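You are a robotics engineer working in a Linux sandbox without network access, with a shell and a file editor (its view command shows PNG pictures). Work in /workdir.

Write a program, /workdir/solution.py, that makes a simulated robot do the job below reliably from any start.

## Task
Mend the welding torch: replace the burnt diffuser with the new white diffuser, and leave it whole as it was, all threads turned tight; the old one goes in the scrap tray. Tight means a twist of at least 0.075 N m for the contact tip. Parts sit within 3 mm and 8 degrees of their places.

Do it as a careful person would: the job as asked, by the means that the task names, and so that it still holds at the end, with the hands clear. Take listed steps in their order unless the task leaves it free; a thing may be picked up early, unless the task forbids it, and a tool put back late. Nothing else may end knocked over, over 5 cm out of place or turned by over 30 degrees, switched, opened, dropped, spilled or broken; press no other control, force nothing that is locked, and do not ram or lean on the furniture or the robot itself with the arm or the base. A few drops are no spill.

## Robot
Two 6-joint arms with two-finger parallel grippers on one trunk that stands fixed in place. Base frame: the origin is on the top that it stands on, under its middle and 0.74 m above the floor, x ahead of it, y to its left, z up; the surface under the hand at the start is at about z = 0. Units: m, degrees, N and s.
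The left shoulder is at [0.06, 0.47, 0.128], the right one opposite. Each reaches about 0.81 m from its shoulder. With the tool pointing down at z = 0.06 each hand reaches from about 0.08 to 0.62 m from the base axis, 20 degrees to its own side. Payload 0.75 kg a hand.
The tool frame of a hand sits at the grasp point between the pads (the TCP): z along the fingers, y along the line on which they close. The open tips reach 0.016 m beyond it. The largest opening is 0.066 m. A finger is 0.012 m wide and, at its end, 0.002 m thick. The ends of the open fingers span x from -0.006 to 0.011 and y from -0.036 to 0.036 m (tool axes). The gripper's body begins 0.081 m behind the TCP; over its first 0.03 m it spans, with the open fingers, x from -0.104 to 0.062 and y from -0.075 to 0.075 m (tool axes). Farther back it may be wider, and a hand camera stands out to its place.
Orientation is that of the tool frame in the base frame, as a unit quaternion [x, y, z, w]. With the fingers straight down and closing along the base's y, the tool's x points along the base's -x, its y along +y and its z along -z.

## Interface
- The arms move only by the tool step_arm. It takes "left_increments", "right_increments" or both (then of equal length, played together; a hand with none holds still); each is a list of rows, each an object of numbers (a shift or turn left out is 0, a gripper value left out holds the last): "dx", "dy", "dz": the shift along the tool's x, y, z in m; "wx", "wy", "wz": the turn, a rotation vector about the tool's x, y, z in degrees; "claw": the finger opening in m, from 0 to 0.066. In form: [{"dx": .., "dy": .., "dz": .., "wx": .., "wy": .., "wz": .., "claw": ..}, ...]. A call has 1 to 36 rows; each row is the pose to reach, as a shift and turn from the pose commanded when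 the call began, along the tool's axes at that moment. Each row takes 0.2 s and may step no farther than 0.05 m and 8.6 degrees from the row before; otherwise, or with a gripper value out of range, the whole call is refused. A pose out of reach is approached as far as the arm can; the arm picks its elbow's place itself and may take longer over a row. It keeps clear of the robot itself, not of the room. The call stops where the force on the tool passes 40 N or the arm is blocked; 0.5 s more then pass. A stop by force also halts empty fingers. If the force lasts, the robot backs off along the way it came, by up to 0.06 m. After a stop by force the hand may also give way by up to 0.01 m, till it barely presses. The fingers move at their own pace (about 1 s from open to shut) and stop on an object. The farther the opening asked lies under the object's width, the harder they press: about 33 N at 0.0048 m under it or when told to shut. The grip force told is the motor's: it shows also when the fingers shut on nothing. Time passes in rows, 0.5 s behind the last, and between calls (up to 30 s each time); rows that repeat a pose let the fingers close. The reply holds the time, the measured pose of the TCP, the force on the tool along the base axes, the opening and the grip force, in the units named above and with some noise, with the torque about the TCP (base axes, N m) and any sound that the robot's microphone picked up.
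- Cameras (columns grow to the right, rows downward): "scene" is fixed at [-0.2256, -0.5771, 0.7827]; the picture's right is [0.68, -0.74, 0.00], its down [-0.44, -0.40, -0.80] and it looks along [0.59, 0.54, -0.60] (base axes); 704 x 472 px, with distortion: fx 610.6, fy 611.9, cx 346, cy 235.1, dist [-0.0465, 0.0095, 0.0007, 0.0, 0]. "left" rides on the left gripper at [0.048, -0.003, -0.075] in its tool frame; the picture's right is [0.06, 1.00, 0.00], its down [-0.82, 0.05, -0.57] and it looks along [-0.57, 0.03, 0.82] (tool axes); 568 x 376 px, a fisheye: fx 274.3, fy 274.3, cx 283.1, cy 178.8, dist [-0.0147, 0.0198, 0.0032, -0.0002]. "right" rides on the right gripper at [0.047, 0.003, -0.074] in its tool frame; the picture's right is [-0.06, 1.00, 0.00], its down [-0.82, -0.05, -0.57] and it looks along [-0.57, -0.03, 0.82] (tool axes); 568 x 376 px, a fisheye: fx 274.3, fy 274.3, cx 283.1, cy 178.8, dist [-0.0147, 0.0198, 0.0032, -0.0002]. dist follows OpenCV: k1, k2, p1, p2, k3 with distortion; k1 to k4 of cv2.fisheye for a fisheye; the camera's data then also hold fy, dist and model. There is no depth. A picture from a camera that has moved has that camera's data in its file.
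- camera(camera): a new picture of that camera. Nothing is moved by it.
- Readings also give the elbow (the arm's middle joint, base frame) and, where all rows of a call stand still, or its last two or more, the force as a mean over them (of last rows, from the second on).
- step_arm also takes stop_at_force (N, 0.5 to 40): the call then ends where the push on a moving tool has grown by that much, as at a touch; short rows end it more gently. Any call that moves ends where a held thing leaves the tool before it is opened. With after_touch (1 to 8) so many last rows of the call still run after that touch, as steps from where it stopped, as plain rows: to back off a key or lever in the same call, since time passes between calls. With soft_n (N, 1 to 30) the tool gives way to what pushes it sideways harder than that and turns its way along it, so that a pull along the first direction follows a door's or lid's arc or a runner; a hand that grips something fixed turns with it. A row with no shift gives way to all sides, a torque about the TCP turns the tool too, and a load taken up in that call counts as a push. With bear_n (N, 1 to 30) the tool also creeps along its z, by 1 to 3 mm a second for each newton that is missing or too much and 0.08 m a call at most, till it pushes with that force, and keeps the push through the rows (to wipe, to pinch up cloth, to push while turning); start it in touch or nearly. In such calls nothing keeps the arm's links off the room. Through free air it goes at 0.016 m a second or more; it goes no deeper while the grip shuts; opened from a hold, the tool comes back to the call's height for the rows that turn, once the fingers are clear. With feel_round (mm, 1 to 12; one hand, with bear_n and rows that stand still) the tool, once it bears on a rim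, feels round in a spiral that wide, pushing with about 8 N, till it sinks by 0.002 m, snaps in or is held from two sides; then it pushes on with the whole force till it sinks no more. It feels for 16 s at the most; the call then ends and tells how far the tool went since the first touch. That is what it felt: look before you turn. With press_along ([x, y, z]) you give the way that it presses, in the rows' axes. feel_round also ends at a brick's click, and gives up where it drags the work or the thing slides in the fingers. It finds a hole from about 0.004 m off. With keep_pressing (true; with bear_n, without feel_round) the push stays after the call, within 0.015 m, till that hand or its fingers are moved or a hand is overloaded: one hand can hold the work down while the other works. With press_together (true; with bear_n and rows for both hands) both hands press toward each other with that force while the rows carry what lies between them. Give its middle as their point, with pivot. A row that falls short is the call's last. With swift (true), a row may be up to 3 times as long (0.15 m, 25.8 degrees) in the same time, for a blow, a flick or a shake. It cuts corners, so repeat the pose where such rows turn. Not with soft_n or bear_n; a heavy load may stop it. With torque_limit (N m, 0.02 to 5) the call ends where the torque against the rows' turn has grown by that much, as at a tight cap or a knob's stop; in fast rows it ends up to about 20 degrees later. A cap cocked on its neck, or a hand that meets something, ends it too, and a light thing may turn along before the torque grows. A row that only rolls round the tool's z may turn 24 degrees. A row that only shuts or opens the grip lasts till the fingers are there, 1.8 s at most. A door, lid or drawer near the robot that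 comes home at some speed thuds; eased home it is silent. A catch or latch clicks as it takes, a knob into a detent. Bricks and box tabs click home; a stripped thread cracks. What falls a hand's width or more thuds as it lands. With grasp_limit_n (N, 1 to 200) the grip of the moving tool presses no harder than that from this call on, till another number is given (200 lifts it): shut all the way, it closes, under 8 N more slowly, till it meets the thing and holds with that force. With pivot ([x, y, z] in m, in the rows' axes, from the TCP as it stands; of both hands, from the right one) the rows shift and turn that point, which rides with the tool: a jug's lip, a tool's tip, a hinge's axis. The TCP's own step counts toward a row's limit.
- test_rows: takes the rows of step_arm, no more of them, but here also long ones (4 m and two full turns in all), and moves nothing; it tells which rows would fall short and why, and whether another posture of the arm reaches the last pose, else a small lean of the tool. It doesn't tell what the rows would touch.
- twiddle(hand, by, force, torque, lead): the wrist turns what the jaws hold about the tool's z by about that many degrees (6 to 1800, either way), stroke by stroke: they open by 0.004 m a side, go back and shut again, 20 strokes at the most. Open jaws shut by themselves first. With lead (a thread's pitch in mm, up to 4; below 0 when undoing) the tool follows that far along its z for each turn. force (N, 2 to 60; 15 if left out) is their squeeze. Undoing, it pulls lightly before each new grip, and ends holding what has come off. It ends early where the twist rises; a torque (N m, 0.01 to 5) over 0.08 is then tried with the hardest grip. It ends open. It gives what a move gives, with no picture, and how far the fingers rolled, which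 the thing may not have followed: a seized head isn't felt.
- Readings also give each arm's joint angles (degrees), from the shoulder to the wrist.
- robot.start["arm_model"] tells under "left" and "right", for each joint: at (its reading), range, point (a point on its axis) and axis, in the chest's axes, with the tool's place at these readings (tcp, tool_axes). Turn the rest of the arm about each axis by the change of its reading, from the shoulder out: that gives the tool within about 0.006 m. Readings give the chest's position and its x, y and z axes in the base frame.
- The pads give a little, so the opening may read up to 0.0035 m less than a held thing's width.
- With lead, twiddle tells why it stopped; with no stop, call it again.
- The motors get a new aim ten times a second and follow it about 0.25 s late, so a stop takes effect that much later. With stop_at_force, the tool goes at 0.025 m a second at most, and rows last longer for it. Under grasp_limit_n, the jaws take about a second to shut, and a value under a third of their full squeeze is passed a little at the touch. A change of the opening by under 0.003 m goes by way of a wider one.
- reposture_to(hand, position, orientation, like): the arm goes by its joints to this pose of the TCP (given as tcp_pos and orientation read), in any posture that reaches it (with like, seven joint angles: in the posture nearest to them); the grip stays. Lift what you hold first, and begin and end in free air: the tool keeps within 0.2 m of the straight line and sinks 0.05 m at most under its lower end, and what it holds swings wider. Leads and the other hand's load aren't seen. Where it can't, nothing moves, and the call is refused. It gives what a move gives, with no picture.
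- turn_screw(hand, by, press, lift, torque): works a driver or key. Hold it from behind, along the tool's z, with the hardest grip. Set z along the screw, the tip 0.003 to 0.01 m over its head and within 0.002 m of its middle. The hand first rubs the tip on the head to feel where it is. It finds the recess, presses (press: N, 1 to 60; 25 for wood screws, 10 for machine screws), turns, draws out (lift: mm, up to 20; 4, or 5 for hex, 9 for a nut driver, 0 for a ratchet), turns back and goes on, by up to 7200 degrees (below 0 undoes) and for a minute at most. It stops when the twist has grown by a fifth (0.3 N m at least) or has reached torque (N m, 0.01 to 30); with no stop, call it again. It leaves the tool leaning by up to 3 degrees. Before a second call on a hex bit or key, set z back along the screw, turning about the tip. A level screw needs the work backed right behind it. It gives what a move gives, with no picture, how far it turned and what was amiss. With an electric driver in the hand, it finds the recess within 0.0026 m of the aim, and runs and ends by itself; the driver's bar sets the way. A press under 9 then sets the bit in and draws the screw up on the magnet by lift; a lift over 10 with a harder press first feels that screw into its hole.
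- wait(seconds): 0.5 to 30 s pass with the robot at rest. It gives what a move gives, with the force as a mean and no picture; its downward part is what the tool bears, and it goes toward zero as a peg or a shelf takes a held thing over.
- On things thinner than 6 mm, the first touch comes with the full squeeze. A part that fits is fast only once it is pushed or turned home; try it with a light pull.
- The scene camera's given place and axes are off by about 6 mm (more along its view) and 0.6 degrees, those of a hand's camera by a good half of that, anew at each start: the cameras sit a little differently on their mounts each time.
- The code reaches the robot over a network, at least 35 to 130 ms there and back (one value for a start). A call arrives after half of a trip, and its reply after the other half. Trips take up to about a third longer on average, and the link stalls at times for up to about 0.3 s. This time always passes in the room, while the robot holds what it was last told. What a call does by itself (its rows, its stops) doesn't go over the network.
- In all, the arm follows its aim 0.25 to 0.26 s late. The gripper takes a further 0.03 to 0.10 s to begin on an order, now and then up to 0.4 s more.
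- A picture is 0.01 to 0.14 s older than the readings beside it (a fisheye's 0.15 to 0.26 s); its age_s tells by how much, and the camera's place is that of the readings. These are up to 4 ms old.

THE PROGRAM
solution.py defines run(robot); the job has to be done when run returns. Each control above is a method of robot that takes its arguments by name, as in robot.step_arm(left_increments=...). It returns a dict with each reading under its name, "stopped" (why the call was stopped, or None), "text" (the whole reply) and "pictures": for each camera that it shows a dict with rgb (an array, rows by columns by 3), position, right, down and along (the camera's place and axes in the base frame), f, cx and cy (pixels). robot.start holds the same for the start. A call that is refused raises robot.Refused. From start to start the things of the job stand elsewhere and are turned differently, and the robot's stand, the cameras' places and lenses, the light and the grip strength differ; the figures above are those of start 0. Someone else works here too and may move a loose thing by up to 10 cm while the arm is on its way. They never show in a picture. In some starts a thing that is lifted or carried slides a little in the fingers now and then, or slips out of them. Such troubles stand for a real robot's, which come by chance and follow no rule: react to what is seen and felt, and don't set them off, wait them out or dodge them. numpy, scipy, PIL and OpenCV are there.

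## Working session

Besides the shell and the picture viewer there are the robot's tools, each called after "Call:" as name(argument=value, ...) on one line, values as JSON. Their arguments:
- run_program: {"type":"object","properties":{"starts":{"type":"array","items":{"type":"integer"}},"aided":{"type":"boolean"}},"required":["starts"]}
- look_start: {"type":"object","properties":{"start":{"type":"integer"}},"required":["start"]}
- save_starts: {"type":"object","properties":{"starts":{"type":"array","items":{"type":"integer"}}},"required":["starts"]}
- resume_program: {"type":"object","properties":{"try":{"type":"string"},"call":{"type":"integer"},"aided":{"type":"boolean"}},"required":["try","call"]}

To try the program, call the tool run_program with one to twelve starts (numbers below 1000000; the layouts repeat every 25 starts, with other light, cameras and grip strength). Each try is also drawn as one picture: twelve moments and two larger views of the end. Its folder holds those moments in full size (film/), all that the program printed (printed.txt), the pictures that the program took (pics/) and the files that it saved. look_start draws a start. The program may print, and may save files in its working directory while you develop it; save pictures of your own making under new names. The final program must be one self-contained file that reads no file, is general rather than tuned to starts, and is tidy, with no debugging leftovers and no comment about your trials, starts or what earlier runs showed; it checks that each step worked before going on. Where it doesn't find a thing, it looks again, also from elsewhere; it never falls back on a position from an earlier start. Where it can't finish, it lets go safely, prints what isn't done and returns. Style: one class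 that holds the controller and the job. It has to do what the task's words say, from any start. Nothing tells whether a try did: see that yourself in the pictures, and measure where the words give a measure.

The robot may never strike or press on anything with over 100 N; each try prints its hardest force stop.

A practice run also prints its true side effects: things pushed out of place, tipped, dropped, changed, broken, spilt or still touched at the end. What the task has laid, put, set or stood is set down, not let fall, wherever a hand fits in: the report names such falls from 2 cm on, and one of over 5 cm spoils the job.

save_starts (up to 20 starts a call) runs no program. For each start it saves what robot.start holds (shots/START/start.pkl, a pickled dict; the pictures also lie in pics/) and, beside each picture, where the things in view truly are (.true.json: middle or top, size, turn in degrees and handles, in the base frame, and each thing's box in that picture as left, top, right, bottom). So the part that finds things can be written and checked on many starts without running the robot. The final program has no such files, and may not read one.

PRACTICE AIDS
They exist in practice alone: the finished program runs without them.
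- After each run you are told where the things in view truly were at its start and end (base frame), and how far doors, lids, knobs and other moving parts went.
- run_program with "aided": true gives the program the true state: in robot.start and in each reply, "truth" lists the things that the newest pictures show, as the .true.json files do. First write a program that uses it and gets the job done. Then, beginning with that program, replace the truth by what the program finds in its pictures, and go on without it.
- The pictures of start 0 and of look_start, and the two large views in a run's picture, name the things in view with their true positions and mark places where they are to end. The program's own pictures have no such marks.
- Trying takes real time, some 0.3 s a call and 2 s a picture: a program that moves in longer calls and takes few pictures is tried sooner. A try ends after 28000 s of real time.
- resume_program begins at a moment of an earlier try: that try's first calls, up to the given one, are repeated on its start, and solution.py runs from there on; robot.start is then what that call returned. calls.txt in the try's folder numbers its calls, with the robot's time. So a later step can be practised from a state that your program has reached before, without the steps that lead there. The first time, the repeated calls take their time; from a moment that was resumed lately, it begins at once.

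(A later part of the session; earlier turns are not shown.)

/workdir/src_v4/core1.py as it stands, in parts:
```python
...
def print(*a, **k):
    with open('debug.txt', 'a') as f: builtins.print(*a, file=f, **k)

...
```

Call:
run_program(starts=[21,28,19,7,17,2,24,14,6,36], aided=true)

```text
start 21: the program ran to its end; ended at 714 s after 521 calls; force stops 0; side effects: none; picture: runs/033_start21/film.png
truly, at the start (base frame, m): white diffuser middle [0.273, 0.214, 0.026], turned 166.0 degrees; contact tip middle [0.31, 0.1, 0.163], turned -90.0 degrees; gas nozzle middle [0.31, 0.1, 0.145], turned -90.0 degrees; torch scrap top [0.26, -0.14, 0.004], turned -90.0 degrees; torch leaflet middle [0.484, 0.173, 0.133], turned -88.0 degrees
truly, at the end (base frame, m): contact tip middle [0.31, 0.1, 0.163], turned 149.0 degrees; gas nozzle middle [0.31, 0.099, 0.145], turned -75.0 degrees; burnt diffuser middle [0.259, -0.138, 0.016], turned -99.0 degrees; torch scrap top [0.26, -0.14, 0.004], turned -90.0 degrees; torch leaflet middle [0.484, 0.173, 0.133], turned -88.0 degrees
The torch is mended.

start 28: the program ran to its end; ended at 647 s after 444 calls; force stops 0; side effects: none; picture: runs/033_start28/film.png
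truly, at the start (base frame, m): white diffuser middle [0.325, 0.04, 0.02], turned -46.0 degrees; contact tip middle [0.36, 0.05, 0.163], turned -90.0 degrees; gas nozzle middle [0.36, 0.05, 0.145], turned -90.0 degrees; torch scrap top [0.31, -0.19, 0.004], turned -90.0 degrees; scrap tray middle [0.31, -0.19, 0.015], turned -90.0 degrees; torch leaflet middle [0.529, 0.002, 0.133], turned -79.0 degrees
truly, at the end (base frame, m): contact tip middle [0.36, 0.05, 0.163], turned 148.0 degrees; gas nozzle middle [0.36, 0.049, 0.145], turned -93.0 degrees; burnt diffuser middle [0.31, -0.19, 0.016], turned -110.0 degrees; torch scrap top [0.31, -0.19, 0.004], turned -90.0 degrees; scrap tray middle [0.31, -0.19, 0.015], turned -90.0 degrees
The torch is mended.

start 19: the program ran to its end; ended at 700 s after 454 calls; force stops 0; side effects: none; picture: runs/033_start19/film.png
truly, at the start (base frame, m): white diffuser middle [0.264, 0.22, 0.012], turned -4.0 degrees; contact tip middle [0.36, 0.05, 0.163], turned -90.0 degrees; gas nozzle middle [0.36, 0.05, 0.145], turned -90.0 degrees; torch scrap top [0.31, -0.19, 0.004], turned -90.0 degrees; scrap tray middle [0.31, -0.19, 0.015], turned -90.0 degrees; torch leaflet middle [0.55, 0.161, 0.133], turned -91.0 degrees
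truly, at the end (base frame, m): white diffuser middle [0.36, 0.049, 0.137], turned -105.0 degrees; contact tip middle [0.36, 0.05, 0.163], turned 130.0 degrees; gas nozzle middle [0.36, 0.051, 0.145], turned -91.0 degrees; burnt diffuser middle [0.311, -0.186, 0.016], turned -141.0 degrees; torch scrap top [0.31, -0.19, 0.004], turned -90.0 degrees; scrap tray middle [0.31, -0.19, 0.015], turned -90.0 degrees
The torch is mended.

start 7: the program ran to its end; ended at 746 s after 486 calls; force stops 0; side effects: none; picture: runs/033_start7/film.png
truly, at the start (base frame, m): white diffuser middle [0.283, 0.08, 0.012], turned 94.0 degrees; contact tip middle [0.26, 0.0, 0.163], turned -90.0 degrees; gas nozzle middle [0.26, 0.0, 0.145], turned -90.0 degrees; torch scrap top [0.21, -0.24, 0.004], turned -90.0 degrees; torch leaflet middle [0.48, -0.098, 0.133], turned -97.0 degrees; scrap tray middle [0.21, -0.24, 0.015], turned -90.0 degrees
truly, at the end (base frame, m): contact tip middle [0.26, 0.0, 0.163], turned 141.0 degrees; gas nozzle middle [0.26, -0.001, 0.146], turned -90.0 degrees; burnt diffuser middle [0.216, -0.241, 0.016], turned -99.0 degrees; torch scrap top [0.21, -0.24, 0.004], turned -90.0 degrees; scrap tray middle [0.21, -0.24, 0.015], turned -90.0 degrees
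Trouble: the old diffuser couldn't be made out
The torch is mended.

start 17: the program ran to its end; ended at 670 s after 443 calls; force stops 0; side effects: none; picture: runs/033_start17/film.png
truly, at the start (base frame, m): white diffuser middle [0.297, 0.293, 0.012], turned 52.0 degrees; contact tip middle [0.26, 0.15, 0.163], turned -90.0 degrees; gas nozzle middle [0.26, 0.15, 0.145], turned -90.0 degrees; torch scrap top [0.21, -0.09, 0.004], turned -90.0 degrees; torch leaflet middle [0.478, 0.271, 0.133], turned -106.0 degrees
truly, at the end (base frame, m): contact tip middle [0.26, 0.15, 0.163], turned 126.0 degrees; gas nozzle middle [0.26, 0.149, 0.145], turned -89.0 degrees; burnt diffuser middle [0.209, -0.089, 0.016], turned -38.0 degrees; torch scrap top [0.21, -0.09, 0.004], turned -90.0 degrees; torch leaflet middle [0.478, 0.271, 0.133], turned -106.0 degrees
The torch is mended.

start 2: the program ran to its end; ended at 705 s after 453 calls; force stops 0; side effects: none; picture: runs/033_start2/film.png
truly, at the start (base frame, m): white diffuser middle [0.335, 0.137, 0.02], turned 96.0 degrees; contact tip middle [0.31, 0.15, 0.163], turned -90.0 degrees; gas nozzle middle [0.31, 0.15, 0.145], turned -90.0 degrees; torch scrap top [0.26, -0.09, 0.004], turned -90.0 degrees; torch leaflet middle [0.523, 0.208, 0.133], turned -91.0 degrees
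truly, at the end (base frame, m): contact tip middle [0.31, 0.15, 0.163], turned 138.0 degrees; gas nozzle middle [0.31, 0.149, 0.145], turned -93.0 degrees; burnt diffuser middle [0.262, -0.088, 0.016], turned 118.0 degrees; torch scrap top [0.26, -0.09, 0.004], turned -90.0 degrees; torch leaflet middle [0.523, 0.208, 0.133], turned -91.0 degrees
The torch is mended.

start 24: the program ran to its end; ended at 684 s after 482 calls; force stops 0; side effects: none; picture: runs/033_start24/film.png
truly, at the start (base frame, m): white diffuser middle [0.387, 0.251, 0.012], turned -161.0 degrees; contact tip middle [0.36, 0.05, 0.163], turned -90.0 degrees; gas nozzle middle [0.36, 0.05, 0.145], turned -90.0 degrees; torch scrap top [0.31, -0.19, 0.004], turned -90.0 degrees; torch leaflet middle [0.528, 0.017, 0.133], turned -86.0 degrees; scrap tray middle [0.31, -0.19, 0.015], turned -90.0 degrees
truly, at the end (base frame, m): contact tip middle [0.36, 0.05, 0.163], turned 150.0 degrees; gas nozzle middle [0.361, 0.049, 0.146], turned -86.0 degrees; burnt diffuser middle [0.311, -0.186, 0.016], turned -131.0 degrees; torch scrap top [0.31, -0.19, 0.004], turned -90.0 degrees; scrap tray middle [0.31, -0.19, 0.015], turned -90.0 degrees
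The torch is mended.

start 14: the program ran to its end; ended at 611 s after 421 calls; force stops 0; side effects: none; picture: runs/033_start14/film.png
truly, at the start (base frame, m): white diffuser middle [0.257, 0.003, 0.02], turned 95.0 degrees; contact tip middle [0.26, 0.1, 0.163], turned -90.0 degrees; gas nozzle middle [0.26, 0.1, 0.145], turned -90.0 degrees; torch scrap top [0.21, -0.14, 0.004], turned -90.0 degrees; torch leaflet middle [0.429, 0.115, 0.133], turned -93.0 degrees; scrap tray middle [0.21, -0.14, 0.015], turned -90.0 degrees
truly, at the end (base frame, m): contact tip middle [0.26, 0.1, 0.163], turned 150.0 degrees; gas nozzle middle [0.26, 0.099, 0.145], turned -96.0 degrees; burnt diffuser middle [0.211, -0.136, 0.016], turned -141.0 degrees; torch scrap top [0.21, -0.14, 0.004], turned -90.0 degrees; scrap tray middle [0.21, -0.14, 0.015], turned -90.0 degrees
The torch is mended.

start 6: the program ran to its end; ended at 650 s after 445 calls; force stops 0; side effects: none; picture: runs/033_start6/film.png
truly, at the start (base frame, m): white diffuser middle [0.35, 0.229, 0.012], turned -147.0 degrees; contact tip middle [0.31, 0.1, 0.163], turned -90.0 degrees; gas nozzle middle [0.31, 0.1, 0.145], turned -90.0 degrees; torch scrap top [0.26, -0.14, 0.004], turned -90.0 degrees; torch leaflet middle [0.547, 0.111, 0.133], turned -79.0 degrees
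truly, at the end (base frame, m): contact tip middle [0.31, 0.1, 0.163], turned 150.0 degrees; gas nozzle middle [0.31, 0.099, 0.145], turned -90.0 degrees; burnt diffuser middle [0.261, -0.139, 0.016], turned -58.0 degrees; torch scrap top [0.26, -0.14, 0.004], turned -90.0 degrees; scrap tray middle [0.26, -0.14, 0.015], turned -90.0 degrees
The torch is mended.

start 36: the program ran to its end; ended at 604 s after 422 calls; force stops 0; side effects: none; picture: runs/033_start36/film.png
truly, at the start (base frame, m): white diffuser middle [0.132, 0.126, 0.012], turned -156.0 degrees; contact tip middle [0.21, 0.05, 0.163], turned -90.0 degrees; gas nozzle middle [0.21, 0.05, 0.145], turned -90.0 degrees; torch scrap top [0.16, -0.19, 0.004], turned -90.0 degrees; torch leaflet middle [0.385, -0.041, 0.133], turned -94.0 degrees; scrap tray middle [0.16, -0.19, 0.015], turned -90.0 degrees
truly, at the end (base frame, m): contact tip middle [0.21, 0.05, 0.163], turned 133.0 degrees; gas nozzle middle [0.21, 0.05, 0.145], turned -76.0 degrees; burnt diffuser middle [0.16, -0.188, 0.016], turned -89.0 degrees; torch scrap top [0.16, -0.19, 0.004], turned -90.0 degrees; scrap tray middle [0.16, -0.19, 0.015], turned -90.0 degrees
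The torch is mended.
```

```bash
cd /workdir; for d in runs/033_start*; do echo "== $d"; grep -E "pinch|trouble|wind .*True" $d/debug.txt | cut -c1-110; grep creep $d/debug.txt | awk '{printf "%s:%s ", $4, $5}' | cut -c1-600; echo; done
```

```text
== runs/033_start14
[307 465s] pinch 0.0187 [2.34 0.12 9.07]
[330 491s] pinch 0.0187 [ 2.87 -0.12  7.05]
[352 528s] wind 240 True 8.5 -0.033
117.4:0.159 119.1:0.107 121.1:0.149 123.2:0.135 124.8:0.265 

== runs/033_start17
[330 516s] pinch 0.019 [ 1.45 -0.22  8.52]
[354 544s] pinch 0.019 [ 1.88 -0.01  7.83]
[377 587s] wind 240 True -28.3 -0.002
150.6:0.346 

== runs/033_start19
[343 542s] pinch 0.0182 [2.12 0.28 8.42]
[356 558s] pinch 0.0182 [1.72 0.08 7.15]
[378 598s] wind 240 True -26.8 -0.011
144.3:0.39 

== runs/033_start2
[335 547s] pinch 0.0191 [ 1.83 -0.01  8.57]
[347 562s] pinch 0.0188 [1.87 0.14 8.03]
[370 602s] wind 240 True 1.7 -0.061
[379 610s] wind 116 True -21.6 -0.001
114.1:0.148 116.0:0.157 118.5:0.045 120.3:0.07 122.3:0.021 124.3:0.036 136.6:0.347 

== runs/033_start21
[358 512s] pinch 0.0178 [2.63 0.24 7.81]
[372 528s] pinch 0.018 [1.81 0.45 8.43]
[394 565s] wind 240 True 5.5 -0.022
[403 573s] wind 113 True -31.2 0.028
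[421 594s] pinch 0.0178 [1.43 0.38 7.  ]
[433 607s] pinch 0.0176 [ 2.69 -0.24  9.03]
[447 624s] wind 240 True 67.1 -0.012
116.7:0.149 119.0:0.019 121.0:-0.001 122.9:0.058 125.1:0.014 127.0:0.035 152.5:0.346 82.8:0.138 84.7:0.137 86.7:0.171 88.8:0.127 90.6:0.157 92.4:0.207 94.1:0.33 

== runs/033_start24
[359 524s] pinch 0.0184 [2.14 0.24 7.29]
[372 538s] pinch 0.0184 [3.25 0.03 6.2 ]
[394 578s] wind 240 True 0.5 -0.031
116.4:-0.005 118.4:0.056 120.5:0.022 122.4:0.011 124.2:0.147 125.4:0.265 

== runs/033_start28
[310 475s] pinch 0.0183 [ 3.13 -0.16 10.21]
[335 504s] pinch 0.0183 [2.97 0.5  7.51]
[361 548s] wind 240 True 6.0 -0.02
[370 555s] wind 117 True -9.9 0.01
113.0:0.16 114.9:0.14 116.8:0.179 118.9:0.169 121.2:0.04 123.1:0.039 128.0:0.399 

== runs/033_start36
[305 457s] pinch 0.0187 [1.69 0.32 9.36]
[324 479s] pinch 0.0187 [ 1.75 -0.04  7.52]
[346 514s] wind 240 True 13.9 -0.019
[355 522s] wind 114 True -13.2 0.033
115.9:0.13 117.9:0.111 120.1:0.02 122.4:0.011 124.3:0.052 126.4:-0.003 142.5:0.364 

== runs/033_start6
[333 500s] pinch 0.019 [1.93 0.08 7.9 ]
[346 516s] pinch 0.019 [1.58 0.16 9.6 ]
[358 541s] wind 240 True -121.1 0.095
[373 561s] wind 240 True -1.1 -0.013
241.4:0.018 243.1:0.033 245.4:0.035 247.3:0.019 249.3:0.011 251.1:0.053 110.1:0.15 112.1:0.241 

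== runs/033_start7
[161 258s] trouble the old diffuser couldn't be made out
[327 512s] pinch 0.0186 [ 2.69 -0.52  8.45]
[343 533s] pinch 0.0186 [1.85 0.16 7.96]
[368 584s] wind 240 True -92.9 0.06
[382 601s] pinch 0.0182 [ 1.93 -0.39  9.55]
[393 614s] pinch 0.0182 [ 2.85 -0.79  7.03]
[409 636s] wind 240 True 102.7 0.01
210.6:0.28 43.4:0.348 
```

```bash
cd /workdir && cat dev/e19.py; ls runs | grep -E "^0(28|29|30|31|32)"; ls dev
```

```text
START = int(os.getcwd().split("start")[-1])
VARIANT = "none" if START in (26, 28, 33, 36) else "old" if START in (0, 8, 22, 23) else "new"
def zs(self, arm):
    t = [t for t in self.robot.camera(camera=arm.name)["truth"] if t["name"] == "contact tip"]
    return "?" if not t else "%d/%d/%d@%d" % (round(t[0]["foot_top_z"][0] * 1e3), round(t[0]["centre"][2] * 1e3), round(t[0]["foot_top_z"][1] * 1e3), t[0]["yaw"])
def sweep(self, arm, q0, tag, steps, stop=None, every=0):
    out, last = [], None
    for i, d in enumerate(steps):
        self.roll(arm, d); s = f"{np.degrees(q0 - self.joints(arm)[5]):.0f}:{self.twist(arm):.2f}"
        over = stop and abs(self.twist(arm)) > stop
        if every and (i % every == 0 or over or i == len(steps) - 1):
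            z = zs(self, arm)
            if z.split("@")[0] != last or over: s += "[" + z + "]"
            last = z.split("@")[0]
        out.append(s)
        if over: break
    self.note("SWEEP", VARIANT, tag, *out)
    return over
_unscrew = Dev.unscrew
def unscrew(self, arm):
    self.reach_for(arm, TIP, self.grasp_for(TIP, 0), roll=-135); self.grip(arm, TIP)
    q0 = self.joints(arm)[5]; self.note("SWEEP factory", zs(self, arm))
    sweep(self, arm, q0, "factory undo", [1.0] * 8 + [3] * 14 + [10] * 6, every=10)
    sweep(self, arm, q0, "factory far", [5] * 16, every=1)
    self.roll(arm, -130)
    sweep(self, arm, q0, "factory again", [-3] * 50, 0.26, every=50)
    sweep(self, arm, q0, "factory undo 2", [1.0] * 8 + [3] * 14)
    self.roll(arm, np.degrees(q0 - self.joints(arm)[5]) + 60); self.note_turn(60)
    for _ in range(14):
        self.regrip(arm, 1)
        stroke = self.roll_room(arm, 1); self.roll(arm, stroke); self.note_turn(stroke)
        self.note("SWEEP out", stroke, zs(self, arm))
        if self.places[TIP][2, 3] > TIP_LOOSE[2, 3] - 0.0001 and self.lift(arm, TIP, 0.015 * UP): break
    if VARIANT == "old": self.screw_in(arm)
Dev.unscrew = unscrew
_bring = Dev.bring
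def bring(self, name, goal):
    if name == NEW and VARIANT == "none": self.screw_in(self.turner)
    return _bring(self, name, goal)
Dev.bring = bring
_wind = Dev.wind
def wind(self, arm, stroke):
    self.total = getattr(self, "total", 0); q0 = self.joints(arm)[5] + np.radians(self.total)
    self.note("SWEEP in", self.total, zs(self, arm))
    if self.total < 1000:
        self.total += stroke; return _wind(self, arm, stroke)
    if self.total < 1300:
        self.roll(arm, -150); sweep(self, arm, q0, "in far", [-5] * 18, every=1); self.total += 240; self.note_turn(-240); return False
    sweep(self, arm, q0, "in last", [-10] * 8 + [-3] * 56, 0.26, every=3)
    self.mark("tight")
    sweep(self, arm, q0, "undo", [1.0] * 8 + [3] * 24)
    sweep(self, arm, q0, "again", [-3] * 50, 0.26, every=50)
    raise SystemExit
Dev.wind = wind
028_start17
028_start2
028_start21
028_start24
028_start26
028_start28
028_start33
028_start36
029_start36
030_start0
030_start17
030_start2
030_start21
030_start22
030_start23
030_start24
030_start26
030_start28
030_start33
030_start36
030_start8
031_start36
032_start11
R.pkl
ba0.py
base.py
bias.py
build.py
cal0.pkl
cal1.pkl
cam.py
e1.py
e10.py
e11.py
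e12.py
e13.py
e14.py
e15.py
e16.py
e17.py
e18.py
e19.py
e2.py
e3.py
e4.py
e5.py
e6.py
e7.py
e8.py
e9.py
finger.pkl
fingerba.py
fit0.py
fr.py
fr2.py
held.py
kfit.py
kin.py
lg.sh
lib.py
lint.py
mc.py
mc2.py
mdrop.py
mock.py
mockall.sh
mont.py
newset.pkl
side.py
spot0.pkl
spot1.pkl
sub.py
t1.py
t10.py
t11.py
t12.py
t13.py
t14.py
t15.py
t16.py
t2.py
t3.py
t4.py
t5.py
t6.py
t7.py
t8.py
t9.py
```

```bash
cd /workdir && cat > dev/doff.py <<'E'
import pickle,sys,glob,numpy as np
for d in sorted(glob.glob('runs/%s_start*'%sys.argv[1])):
    log=pickle.load(open(d+'/log.pkl','rb')); out=[]; last=None
    for e in log:
        for t in e['truth'] or []:
            if t['name']=='white diffuser':
                c=((np.array(t['centre'])-e['origin'])*1e3).round(2)
                if abs(c[2]-137)<3:
                    s=(tuple(c),t['tilt'],t['yaw'])
                    if s!=last: out.append('%d:%s t%s y%s'%(e['call'],c.tolist(),t['tilt'],t['yaw'])); last=s
    print(d,' | '.join(out))
print([t for t in log[-1]['truth'] if 'tip' in t['name']])
E
python3 dev/doff.py 033
```

```text
runs/033_start14 233:[0.0, -1.0, 137.0] t0 y90.0 | 365:[0.0, 0.0, 137.0] t0 y90.0
runs/033_start17 261:[0.0, 1.0, 137.0] t0 y0.0 | 386:[-1.0, 0.0, 137.0] t0 y0.0 | 442:[0.0, 0.0, 137.0] t0 y0.0
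runs/033_start19 272:[0.0, 0.0, 137.0] t0 y-105.0 | 453:[0.0, -1.0, 137.0] t0 y-105.0
runs/033_start2 270:[1.0, 1.0, 137.0] t0 y-48.0 | 274:[1.0, 0.0, 137.0] t0 y-48.0 | 388:[0.0, 0.0, 137.0] t0 y-48.0
runs/033_start21 275:[0.0, 0.0, 137.0] t0 y117.0 | 462:[0.0, 0.0, 137.0] t0 y113.0
runs/033_start24 287:[0.0, 0.0, 137.0] t0 y107.0 | 409:[0.0, 0.0, 137.0] t0 y110.0 | 481:[0.0, 0.0, 137.0] t0 y109.0
runs/033_start28 236:[0.0, 0.0, 137.0] t0 y76.0 | 379:[0.0, 0.0, 137.0] t0 y77.0
runs/033_start36 230:[0.0, 0.0, 137.0] t0 y-171.0
runs/033_start6 254:[0.0, 1.0, 137.0] t0 y-179.0 | 383:[0.0, 0.0, 137.0] t0 y-179.0
runs/033_start7 262:[0.0, -1.0, 137.0] t0 y87.0 | 419:[1.0, 0.0, 137.0] t0 y91.0
[{'name': 'contact tip', 'centre': [0.26, 0.0, 0.163], 'size': [0.015, 0.018, 0.045], 'yaw': 141.0, 'tilt': 0, 'foot_top_z': [0.14, 0.185]}]
```

```bash
cd /workdir && for s in 26 28 33 36 0 8 22 23 2 17 21 24; do echo "== $s"; grep -E "SWEEP \w+ (factory undo|factory again|in last|undo|again)" runs/030_start$s/debug.txt | python3 -c "
import sys,re
for l in sys.stdin:
    w=l.split(); tag=' '.join(x for x in w[3:] if ':' not in x); pts=[re.match(r'(-?\d+):(-?[\d.]+)',x) for x in w if ':' in x]
    pts=[(int(m[1]),float(m[2])) for m in pts if m]
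    print(' ',tag,'range',pts[0][0],pts[-1][0],'|',' '.join('%d:%d'%(a,round(t*100)) for a,t in pts if abs(t)>0.075))
"; done
```

```text
== 26
  none factory undo range 0 -109 | 0:-13 -1:-17 -2:-14 -3:-20 -5:-16 -5:-15 -6:-16 -7:-21 -10:-12 -13:-12 -16:-10 -19:-8 -41:-8
  none factory again range -57 2 | -18:10 -16:13 -13:12 -10:11 -7:13 -4:15 -1:16 2:30
  none factory undo 2 range 2 -47 | 2:20 1:-11 0:-12 -1:-15 -2:-15 -3:-17 -4:-16 -7:-15 -11:-13 -13:-14 -17:-9 -22:-8
  none in last range 1330 1444 | 1403:8 1427:11 1430:11 1433:10 1436:17 1438:15 1442:15 1444:30
  none undo range 1444 1366 | 1443:-9 1442:-13 1441:-15 1440:-17 1439:-13 1438:-14 1435:-17 1432:-15 1429:-12 1426:-13 1423:-9 1417:-11
  none again range 1368 1445 | 1419:8 1422:8 1425:9 1428:11 1431:14 1434:15 1436:17 1440:16 1442:21 1445:40
== 28
  none factory undo range 0 -109 | 0:-18 -59:-8
  none factory again range -57 49 | 
  none factory undo 2 range 48 -1 | 43:-8 8:-8
  none in last range 1330 1444 | 1421:9 1424:13 1427:11 1430:14 1433:17 1435:15 1438:20 1442:15 1444:29
  none undo range 1444 1365 | 1444:-10 1443:-11 1442:-16 1441:-12 1440:-17 1439:-17 1438:-18 1435:-15 1432:-21 1429:-14 1426:-13 1423:-11
  none again range 1368 1445 | 1398:8 1416:8 1419:8 1422:8 1428:11 1430:13 1434:15 1436:17 1440:14 1442:17 1445:32
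== 33
  none factory undo range 0 -110 | 0:-15 -1:-19 -2:-17 -3:-16 -4:-20 -5:-15 -6:-17 -7:-16 -10:-11 -13:-12 -16:-11 -22:-9 -44:-9
  none factory again range -57 2 | -19:10 -16:9 -13:8 -10:10 -7:15 -4:19 -1:19 2:33
  none factory undo 2 range 2 -46 | 2:16 1:-9 1:-16 0:-18 -1:-18 -2:-17 -3:-20 -4:-18 -7:-14 -10:-14 -13:-12 -16:-15 -19:-13
  none in last range 1329 1446 | 1423:8 1426:11 1429:11 1432:13 1435:14 1438:17 1441:13 1444:12 1446:35
  none undo range 1446 1368 | 1446:22 1445:-10 1444:-12 1443:-18 1442:-13 1441:-16 1438:-14 1435:-13 1432:-13 1429:-9 1426:-9 1423:-10
  none again range 1371 1445 | 1371:9 1430:11 1433:11 1436:17 1439:16 1442:16 1445:26
== 36
  none factory undo range 0 -109 | 0:-19 -1:-15 -2:-18 -3:-18 -4:-16 -5:-19 -6:-14 -7:-14 -10:-8 -13:-10 -16:-8 -19:-8 -23:-8 -25:-8
  none factory again range -57 2 | -39:8 -18:11 -12:12 -10:12 -7:12 -4:12 -1:17 2:33
  none factory undo 2 range 2 -46 | 2:13 1:-10 0:-21 -1:-19 -2:-18 -3:-16 -4:-18 -7:-15 -10:-10 -13:-13 -16:-9 -19:-8 -22:-9
  none in last range 1330 1446 | 1380:8 1412:8 1424:12 1426:9 1430:8 1432:11 1435:17 1438:19 1441:20 1444:18 1446:37
  none undo range 1446 1369 | 1446:23 1444:-9 1443:-11 1442:-15 1441:-17 1438:-16 1435:-17 1432:-13 1429:-14 1426:-10 1417:-8
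  none again range 1371 1445 | 1419:11 1422:8 1424:9 1427:12 1430:15 1433:12 1437:18 1439:14 1442:15 1445:27
== 0
  old factory undo range 0 -110 | 0:-19 -1:-16 -2:-18 -3:-18 -4:-18 -5:-15 -6:-18 -8:-17 -10:-9 -14:-10 -16:-12 -19:-12
  old factory again range -58 1 | -45:8 -22:13 -19:11 -16:10 -13:15 -10:15 -7:17 -4:17 -1:13 1:32
  old factory undo 2 range 1 -47 | 1:11 0:-9 0:-15 -1:-19 -2:-21 -3:-17 -4:-18 -7:-13 -10:-10 -13:-12 -16:-14 -20:-8
  old in last range 1330 1446 | 1421:9 1423:11 1426:8 1429:9 1433:12 1435:16 1438:18 1441:15 1444:22 1446:45
  old undo range 1446 1368 | 1446:16 1444:-11 1443:-15 1442:-17 1441:-14 1438:-12 1435:-16 1432:-14 1428:-10 1422:-8
  old again range 1370 1444 | 1392:9 1401:8 1430:11 1433:12 1436:15 1439:16 1442:16 1444:31
== 8
  old factory undo range 0 -109 | -1:-16 -2:-17 -3:-17 -4:-15 -5:-17 -6:-20 -7:-12 -10:-13 -13:-8 -19:-13 -40:-8
  old factory again range -57 1 | -18:9 -16:9 -12:12 -10:16 -7:17 -4:15 -1:18 1:34
  old factory undo 2 range 1 -46 | 1:25 1:-13 0:-20 -1:-18 -2:-15 -3:-17 -4:-15 -7:-15 -10:-15 -13:-12 -16:-13 -19:-8 -26:-8
  old in last range 1329 1446 | 1403:8 1429:10 1432:15 1435:11 1438:14 1441:15 1444:16 1446:37
  old undo range 1446 1368 | 1446:19 1445:-14 1444:-16 1443:-15 1442:-12 1441:-17 1438:-13 1435:-11 1432:-16 1428:-12 1426:-10
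  old again range 1371 1447 | 1421:9 1424:10 1427:14 1430:8 1433:14 1436:15 1439:15 1442:17 1445:17 1447:33
== 22
  old factory undo range 0 -109 | 0:-16
  old factory again range -57 8 | 8:29
  old factory undo 2 range 8 -40 | 3:-8
  old in last range 1330 1537 | 1531:25 1534:26 1537:29
  old undo range 1537 1458 | 1535:-11 1535:-16 1534:-19 1533:-21 1532:-27 1531:-28 1528:-14 1525:-12
  old again range 1461 1511 | 1508:15 1511:36
== 23
  old factory undo range 0 -109 | 0:-17 -17:-9
  old factory again range -57 5 | 5:36
  old factory undo 2 range 5 -44 | 5:14 5:-9 4:-14 -28:-8 -32:-8
  old in last range 1329 1452 | 1411:8 1429:8 1432:10 1435:18 1438:14 1449:25 1452:41
  old undo range 1452 1374 | 1452:24 1449:-18 1438:-15 1435:-13 1432:-13 1417:-9
  old again range 1376 1450 | 1388:8 1430:9 1433:11 1436:12 1450:26
== 2
  new factory undo range 0 -109 | 0:-12 -1:-15 -2:-19 -3:-19 -4:-14 -5:-11 -6:-14 -7:-19 -10:-13 -13:-14 -16:-9 -19:-9
  new factory again range -57 2 | -22:9 -19:9 -16:8 -13:17 -10:14 -7:14 -4:16 -1:18 2:34
  new factory undo 2 range 2 -46 | 2:14 1:-11 0:-14 -1:-17 -2:-14 -3:-19 -5:-16 -7:-20 -10:-14 -13:-11 -16:-11 -19:-12 -22:-8
  new in last range 1329 1455 | 1379:8 1453:22 1455:43
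  new undo range 1455 1377 | 1455:17 1454:-11 1453:-11 1393:-8
  new again range 1379 1454 | 1454:31
== 17
  new factory undo range 0 -110 | 0:-16 -1:-16 -2:-15 -3:-16 -4:-16 -5:-18 -6:-21 -7:-15 -10:-13 -13:-9 -16:-10 -19:-8 -26:-8
  new factory again range -57 2 | -21:9 -18:11 -16:9 -13:11 -10:12 -7:16 -4:15 -1:18 2:32
  new factory undo 2 range 2 -47 | 1:-13 0:-18 -1:-14 -2:-17 -3:-17 -4:-15 -7:-19 -10:-16 -13:-11 -16:-11 -19:-12
  new in last range 1329 1506 | 1432:9 1506:36
  new undo range 1506 1428 | 1506:13 1505:-10 1505:-14
  new again range 1430 1535 | 1532:23 1535:27
== 21
  new factory undo range 0 -110 | 0:-14
  new factory again range -57 4 | 2:24 4:35
  new factory undo 2 range 4 -44 | 4:26 2:-11 -7:-8
  new in last range 1330 1534 | 1330:8 1427:10 1523:8 1526:13 1528:18 1531:25 1534:33
  new undo range 1534 1456 | 1534:-10 1533:-15 1532:-22 1532:-22 1531:-24 1530:-20 1528:-14 1525:-14 1522:-11 1495:-18 1483:-9
  new again range 1458 1499 | 1496:18 1499:33
== 24
  new factory undo range 0 -110 | 0:-14
  new factory again range -58 10 | 8:12 10:34
  new factory undo 2 range 10 -38 | 10:20 10:-8 9:-13
  new in last range 1329 1446 | 1408:8 1438:16 1441:18 1444:16 1446:32
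  new undo range 1446 1368 | 1446:13 1445:-8 1444:-9 1444:-16 1443:-15 1442:-17 1441:-14 1438:-17 1383:-8
  new again range 1370 1447 | 1439:14 1442:13 1444:25 1447:38
```

```bash
cd /workdir; grep -n -B32 -A6 "trouble the old" runs/033_start7/debug.txt | grep -v "settle\|feed" | cut -c1-200; cat src/c_vision.py
```

```text
231-[116 192s] grip tip 0.0141
234-[124 204s] grip tip 0.0141
237-[132 217s] grip tip 0.0141
240-[140 229s] grip tip 0.0141
244-[145 236s] MARK old call 145 cpu 21
245-[145 236s] carry old diffuser left 42 0.97 [ -51. -239.    4.]
246-[145 236s] travel right 0 0 0.85 0.82 [ 10. -33. 114.  -1. 100.   9.]
247-[146 242s] travel left 0 0 0.85 1.0 [ 65.   5. 101.   7.  32.  -7.]
248-[149 248s] refine left 53 94 50 88 [-0.08  0.13  0.06] [ 0.6  0.7 -1. ]
249-[149 248s] LOOK 12 left False tcp [ -0.6   4.3 186.8] err [ 1.6  0.7 -0.4 -1.8 -0.3 -0.4]
250-[149 248s]       TRUE tip [ -27. -498.  253.] tilt 1 yaw -30.0 | mine-true (array([-0.3, -0.2,  0.9]), 0.5)
251-[149 248s] travel left 0 0 0.85 1.0 [ 65.   5. 101.   7.  32.  -7.]
252-[152 250s] refine left 51 94 51 88 [-0.07  0.12  0.07] [ 0.5  0.7 -1.1]
253-[152 250s] LOOK 13 left False tcp [ -0.6   3.7 187.2] err [ 1.6  0.7 -0.4 -1.8 -0.3 -0.4]
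254-[152 250s] travel left 0 0 0.85 1.0 [ 65.   5. 101.   7.  32.  -7.]
255-[155 253s] refine left 54 97 53 92 [-0.07  0.11  0.04] [ 0.6  0.6 -0.8]
256-[155 253s] LOOK 14 left False tcp [ -0.7   3.3 186.4] err [ 1.6  0.7 -0.4 -1.8 -0.3 -0.4]
257-[155 253s] travel left 0 0 0.85 1.0 [ 65.   5. 101.   7.  32.  -7.]
258-[158 255s] refine left 52 93 52 88 [-0.08  0.09  0.06] [ 0.3  0.7 -1. ]
259-[158 255s] LOOK 15 left False tcp [ -1.    3.2 188.6] err [ 1.6  0.7 -0.4 -1.8 -0.3 -0.4]
260-[158 255s] travel left 0 0 0.85 1.0 [ 65.   5. 101.   7.  32.  -7.]
261-[161 258s] refine left 60 102 57 94 [-0.11  0.13  0.05] [ 0.5  0.6 -1.2]
262-[161 258s] LOOK 16 left False tcp [ -1.9   4.5 187.1] err [ 1.6  0.7 -0.4 -1.8 -0.3 -0.4]
263:[161 258s] trouble the old diffuser couldn't be made out
269-[171 269s] MARK old call 171 cpu 22
    # ---- Seeing ----

    @staticmethod
    def project(picture, points):
        """Where points given in a hand camera's frame show in its fisheye picture."""
        k = picture["dist"]
        off_axis = np.hypot(points[..., 0], points[..., 1]) + 1e-12
        angle = np.arctan2(off_axis, points[..., 2])
        square = np.minimum(angle ** 2, 2.0)
        scale = angle * (1 + square * (k[0] + square * (k[1] + square * (k[2] + square * k[3])))) / off_axis
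        return points[..., :2] * scale[..., None] * [picture["f"], picture["fy"]] + [picture["cx"], picture["cy"]]

    @staticmethod
    def sample(image, pixels):
        flat = pixels.reshape(len(pixels), -1, 2).astype(np.float32)
        values = cv2.remap(image, flat, None, cv2.INTER_LINEAR, borderMode=cv2.BORDER_REPLICATE)
        return values.reshape(pixels.shape[:-1] + image.shape[2:])

    def develop(self, arm, picture):
        """Adds to a picture a smoothed copy and a mask of what the fingers and the lens's rim hide."""
        picture = dict(picture, smooth=cv2.GaussianBlur(picture["rgb"].astype(np.float32), (0, 0), 0.6))
        rows, columns = np.indices(picture["rgb"].shape[:2])
        hidden = np.uint8((np.hypot(columns - picture["cx"], rows - picture["cy"]) > 290) | (rows > 350))
        half = self.now[arm.name + "_grip_width"] / 2
        for side in (-1, 1):
            points = apply(inv(self.mount(arm)), (FINGER.reshape(-1, 3) + [0, half, 0]) * [1, side, 1])
            cv2.fillConvexPoly(hidden, cv2.convexHull(np.int32(self.project(picture, points).round())), 1)
        picture["hidden"] = cv2.dilate(hidden, np.ones((5, 5), np.uint8)) > 0
        return picture

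    @staticmethod
    def silhouette(points, eye):
        """Evenly spaced points round a convex piece's outline as seen from the eye."""
        ahead = unit(unit(points - eye).mean(0))
        across = unit(np.cross(ahead, [0.3, 0.8, 0.1]))
        flat = (points - eye) @ np.c_[across, np.cross(ahead, across)]
        flat /= np.maximum((points - eye) @ ahead, 1e-3)[:, None]
        corners = cv2.convexHull(np.float32(flat), returnPoints=False)[:, 0]
        loop = points[np.r_[corners, corners[0]]]
        along = np.r_[0, np.cumsum(norm(np.diff(unit(loop - eye), axis=0), axis=1))]
        steps = np.linspace(0, along[-1], max(20, int(along[-1] / 0.014)), endpoint=False)
        return np.array([np.interp(steps, along, loop[:, i]) for i in range(3)]).T

    def draw(self, picture, things):
        """Paints the things, given as in_view lists them.

        Gives an image of piece numbers (0 is the table) and the pieces with their outlines."""
        numbers = np.zeros(picture["hidden"].shape, np.uint8)
        drawn = [SimpleNamespace(name="table", colour=TABLE)]
        for name, pieces, pose in things:
            eye = inv(pose)[:3, 3]
            for part in sorted(pieces, key=lambda p: -round(np.abs(p.points[:, 2] - eye[2]).min(), 5)
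                               * (not p.points[:, 2].min() < eye[2] < p.points[:, 2].max())):
                points = self.silhouette(part.points, eye)
                seen = apply(pose, points)
                if unit(seen.mean(0))[2] > 0:
                    pixels = self.project(picture, seen)
                    cv2.fillPoly(numbers, [np.int32((pixels * 16).round())], len(drawn), shift=4)
                    drawn.append(SimpleNamespace(name=name, colour=part.colour, points=points, pixels=pixels))
        return numbers, drawn

    def expected_edges(self, picture, things, wanted):
        """The outline points that should show of the wanted things, given as {name: pose to list it at}.

        Each row holds a point, the way out in the picture, the colour step, and the piece's width."""
        numbers, drawn = self.draw(picture, things)
        colours = np.array([PAPER if d.name == "leaflet" else d.colour or [np.nan] * 3 for d in drawn], float)
        size = np.array(numbers.shape[::-1])
        edges = [np.zeros((0, 9))]
        for number, d in enumerate(drawn):
            if d.name not in wanted or d.colour is None:
                continue
            along = np.roll(d.pixels, -1, 0) - np.roll(d.pixels, 1, 0)
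            outward = unit(along[:, ::-1] * [1, -1])
            inner, outer = (tuple(np.clip((d.pixels + outward * s).round(), 0, size - 1).astype(int).T[::-1])
                            for s in (-1.0, 1.6))
            step = colours[number] - colours[numbers[outer]]
            step -= 0.6 * step.mean(1, keepdims=True)
            shows = (numbers[inner] == number) & (numbers[outer] < number) & (norm(step, axis=1) > 20)
            shows &= ~picture["hidden"][outer] & (d.pixels > 3).all(1) & (d.pixels < size - 4).all(1)
            width = 8 * cv2.contourArea(np.float32(d.pixels)) / norm(along, axis=1).sum()
            edges.append(np.c_[apply(wanted[d.name], d.points), outward, unit(step), np.full(len(step), width)][shows])
        return np.vstack(edges)

    def fit(self, picture, edges_at, view, spread):
        """Finds the change x, of covariance `spread`, at which the expected edges meet the picture's.

        view(x) takes the edges' points into the camera's frame and edges_at(x) lists the edges.
        Gives x, its covariance, the expected edges and which of them were met."""
        def pixels(x, edges):
            return self.project(picture, apply(view(x), edges[:, :3]))

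        def slopes(x, edges):
            at = pixels(x, edges)
            return at, np.stack([(pixels(x + 1e-5 * e, edges) - at) / 1e-5 for e in np.eye(len(x))], -1)

        def tone(at, edges):
            return np.einsum("e...c,ec->e...", self.sample(picture["smooth"], at), edges[:, 5:8])

        x, prior, root = np.zeros(len(spread)), inv(spread), np.linalg.cholesky(spread)
        for scale, apart in ((1.3, 3.0), (0.3, 1.5)):
            edges = edges_at(x)
            if len(edges) < 12:
                return x, spread, edges, np.zeros(len(edges), bool)
            edges = edges[::1 + len(edges) // 250]
            at, slope = slopes(x, edges)
            tries = np.vstack([0 * x, self.random.normal(size=(3000, len(x))) @ root.T * scale])
            moved, out = at[:, None] + (slope @ tries.T).transpose(0, 2, 1), edges[:, None, 3:5] * apart
            score = np.clip(tone(moved - out, edges) - tone(moved + out, edges), 0, 30).mean(0)
            x = x + tries[np.argmax(score - 0.1 * ((x + tries) @ prior * (x + tries)).sum(1))]
        for reach in (7, 5, 3, 2, 2):
            edges = edges_at(x)
            edges = edges[edges[:, 8] > reach]
            if len(edges) < 12:
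                return x, spread, edges, np.zeros(len(edges), bool)
            at, slope = slopes(x, edges)
            slope = np.einsum("eix,ei->ex", slope, edges[:, 3:5])
            offsets = np.arange(-reach - 1, reach + 1.1, 0.5)
            profile = tone(at[:, None] + edges[:, None, 3:5] * offsets[:, None], edges)
            fall = profile[:, :-2] - profile[:, 2:]
            crests = fall[:, 1:-1] * (fall[:, 1:-1] >= np.maximum(fall[:, :-2], fall[:, 2:]))
            peak = np.argmax(crests * np.exp(-0.5 * (offsets[2:-2] / reach) ** 2), 1)
            before, best, after = (fall[np.arange(len(edges)), peak + i] for i in range(3))
            found = (best > 4) & (best >= before) & (best >= after)
            miss = offsets[2 + peak] + 0.25 * (before - after) / np.minimum(before - 2 * best + after, -1e-6)
            change = 0 * x
            for width in (1.0, 0.6, 0.4, 0.3, 0.3):
                weight = found / (1 + ((slope @ change - miss) / (width * reach)) ** 2) ** 1.5 / (0.5 * reach) ** 2
                information = prior + (slope.T * weight) @ slope
                change = np.linalg.solve(information, (slope.T * weight) @ miss - prior @ x)
            x = x + change
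        return x, inv(information), edges, found & (np.abs(slope @ change - miss) < 1)

    def in_view(self, camera, **supposed):
        """The known things' names, pieces and poses in a camera's frame, from back to front."""
        places = dict(self.places, **{arm.part: self.pose(arm) @ arm.grasp for arm in self.arms if arm.part})
        places.update(supposed)
        depth = {"leaflet": -3, "tray": -2, "base": -1, "torch": 0.1}
        shown = [name for name in places if places[name] is not None]
        shown.sort(key=lambda name: depth.get(name) or apply(places[name], UP * PARTS[name].length)[2])
        return [(name, shape(name, places[name]), inv(camera) @ places[name]) for name in shown]

    @staticmethod
    def correct(arm, slope, change, left):
        """Updates an arm's error estimate from what was learnt about some functions of it."""
        spread = slope @ arm.covariance @ slope.T
        gain = arm.covariance @ slope.T @ inv(spread)
        arm.error, arm.covariance = arm.error + gain @ change, arm.covariance - gain @ (spread - left) @ gain.T

    def calibrate(self, arm, picture):
        """Finds from the fingers' outlines how the camera sits on the hand."""
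        def view(x):
            return inv(self.mount(arm, arm.error + slope.T @ x))

        def edges_at(x):
            edges = []
            for side in (-1, 1):
                ends = (FINGER_EDGES + [0, self.opening(arm) / 2, 0]) * [1, side, 1]
                middle = self.project(picture, apply(view(x), ends.mean((0, 1))))
                for (start, end), count in zip(ends, (22, 8, 18)):
                    points = np.linspace(start, end, count)
                    pixels = self.project(picture, apply(view(x), points))
                    outward = unit(np.gradient(pixels, axis=0)[:, ::-1] * [1, -1])
                    outward *= np.sign(((pixels - middle) * outward).sum())
                    edges.append(np.c_[points, outward, np.full((count, 4), [-0.58, -0.58, -0.58, 20])][1:-1])
            return np.vstack(edges)

        slope = np.eye(15)[6:12]
        x, left, _, met = self.fit(picture, edges_at, view, slope @ arm.covariance @ slope.T)
        self.note("calibrate", arm.name, met.sum(), len(met), np.degrees(x[:3]).round(2), (x[3:] * 1e3).round(1))
        if met.mean() > SEEN:
            self.correct(arm, slope, x, left)
        return met.mean() > SEEN

    def camera_slope(self, arm):
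        """How the camera's pose, in its own frame, changes with the arm's errors."""
        q = self.joints(arm)
        changes = [inv(self.camera(arm, q)) @ self.camera(arm, q, arm.error + 1e-4 * e) for e in np.eye(15)]
        return np.array([np.r_[rotvec(change), change[:3, 3]] / 1e-4 for change in changes]).T

    def refine(self, arm, picture, with_head=False):
        """Corrects the arm's error estimate from the way that the fixture shows. Tells whether it could.

        The flat base tells little of the camera's tilt, so that is sought anew where the torch's head doesn't fit."""
        def fit_from(start, spread):
            def edges_at(x):
                seen_from = camera @ nudge(start + x)
                held = {arm.part: seen_from @ inv(self.mount(arm)) @ arm.grasp} if arm.part else {}
                return self.expected_edges(picture, self.in_view(seen_from, **held), fixed)

            x, left, edges, met = self.fit(picture, edges_at, lambda x: inv(camera @ nudge(start + x)), spread)
            self.note("refine", arm.name, met.sum(), len(met), met[edges[:, 2] > 0.08].sum(), (edges[:, 2] > 0.08).sum(),
                      np.degrees((start + x)[:3]).round(2), ((start + x)[3:] * 1e3).round(1))
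            return SimpleNamespace(x=start + x, left=left, met=met, head=met[edges[:, 2] > 0.08])

        camera, slope = self.camera(arm), self.camera_slope(arm)
        fixed = {name: self.places[name] for name in ("base", "torch", *filter(self.home, (NOZZLE, TIP, OLD)))}
        spread = slope @ arm.covariance @ slope.T
        best = fit_from(np.zeros(6), spread)
        for tilt in (0.05, 0.03):
            if len(best.head) > 40 and best.head.mean() < 0.55:
                about_foot = np.vstack([np.eye(3), np.cross(apply(inv(camera), (0, -0.03, 0)), np.eye(3)).T]) * tilt
                other = fit_from(best.x, about_foot @ about_foot.T + np.diag([1e-6] * 6))
                best = other if other.met.sum() > best.met.sum() + 15 else best
        good = best.met.sum() >= max(25, SEEN * len(best.met))
        good = good and (not with_head or best.head.sum() >= max(25, 0.55 * len(best.head)))
        if good:  # in two steps, since the slope changes on the way
            self.correct(arm, slope, best.x, spread)
            rest = inv(self.camera(arm)) @ camera @ nudge(best.x)
            self.correct(arm, self.camera_slope(arm), np.r_[rotvec(rest), rest[:3, 3]], best.left)
        return good

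    def locate(self, picture, name, place, about, doubt):
        """Fits a part's outline near a supposed place, letting it turn and shift in the frame `about` by
        the six standard deviations in doubt. Gives the place and the share of its outline that was found."""
        def moved(x):
            return about @ nudge(x) @ inv(about) @ place

        def edges_at(x):
            return self.expected_edges(picture, self.in_view(picture["camera"], **{name: moved(x)}), {name: STILL})

        x, _, _, met = self.fit(
            picture, edges_at, lambda x: inv(picture["camera"]) @ moved(x), np.diag(np.square(doubt) + 1e-10))
        self.note("locate", name, met.sum(), len(met), np.degrees(x[:3]).round(1), (x[3:] * 1e3).round(1))
        return moved(x), met.sum() / (len(met) + 5)

    def locate_along(self, picture, name, place, travel, tipping=0.004, turning=0.0):
        """The best fit of a part that may have slid along its own axis by up to a distance."""
        places = [place @ frame(UP * z) for z in np.linspace(0, travel, 2 + int(abs(travel) / 0.005))]
        fits = [self.locate(picture, name, p, p, (tipping, tipping, turning, 0.0006, 0.0006, 0.003)) for p in places]
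        return max(fits, key=lambda fit: fit[1])

    def follow_grasp(self, arm, picture):
        """Corrects the held part's place in the hand where the picture clearly shows that it has slid."""
        name, pose = arm.part, self.pose(arm)
        place = pose @ arm.grasp
        _, kept = self.locate(picture, name, place, place, (0.008, 0.008, 0, 0.0008, 0.0008, 0.0008))
        if kept < 0.7:
            overhang = PARTS[name].length - apply(inv(arm.grasp), PARTS[name].pad)[2]
            slid, share = self.locate_along(picture, name, place, -overhang)
            if share > max(0.7, kept + 0.25):
                arm.grasp = inv(pose) @ slid
                self.note("GRASP changed", name, round(share, 2), round(kept, 2), (arm.grasp[:3, 3] * 1e3).round(1))
```

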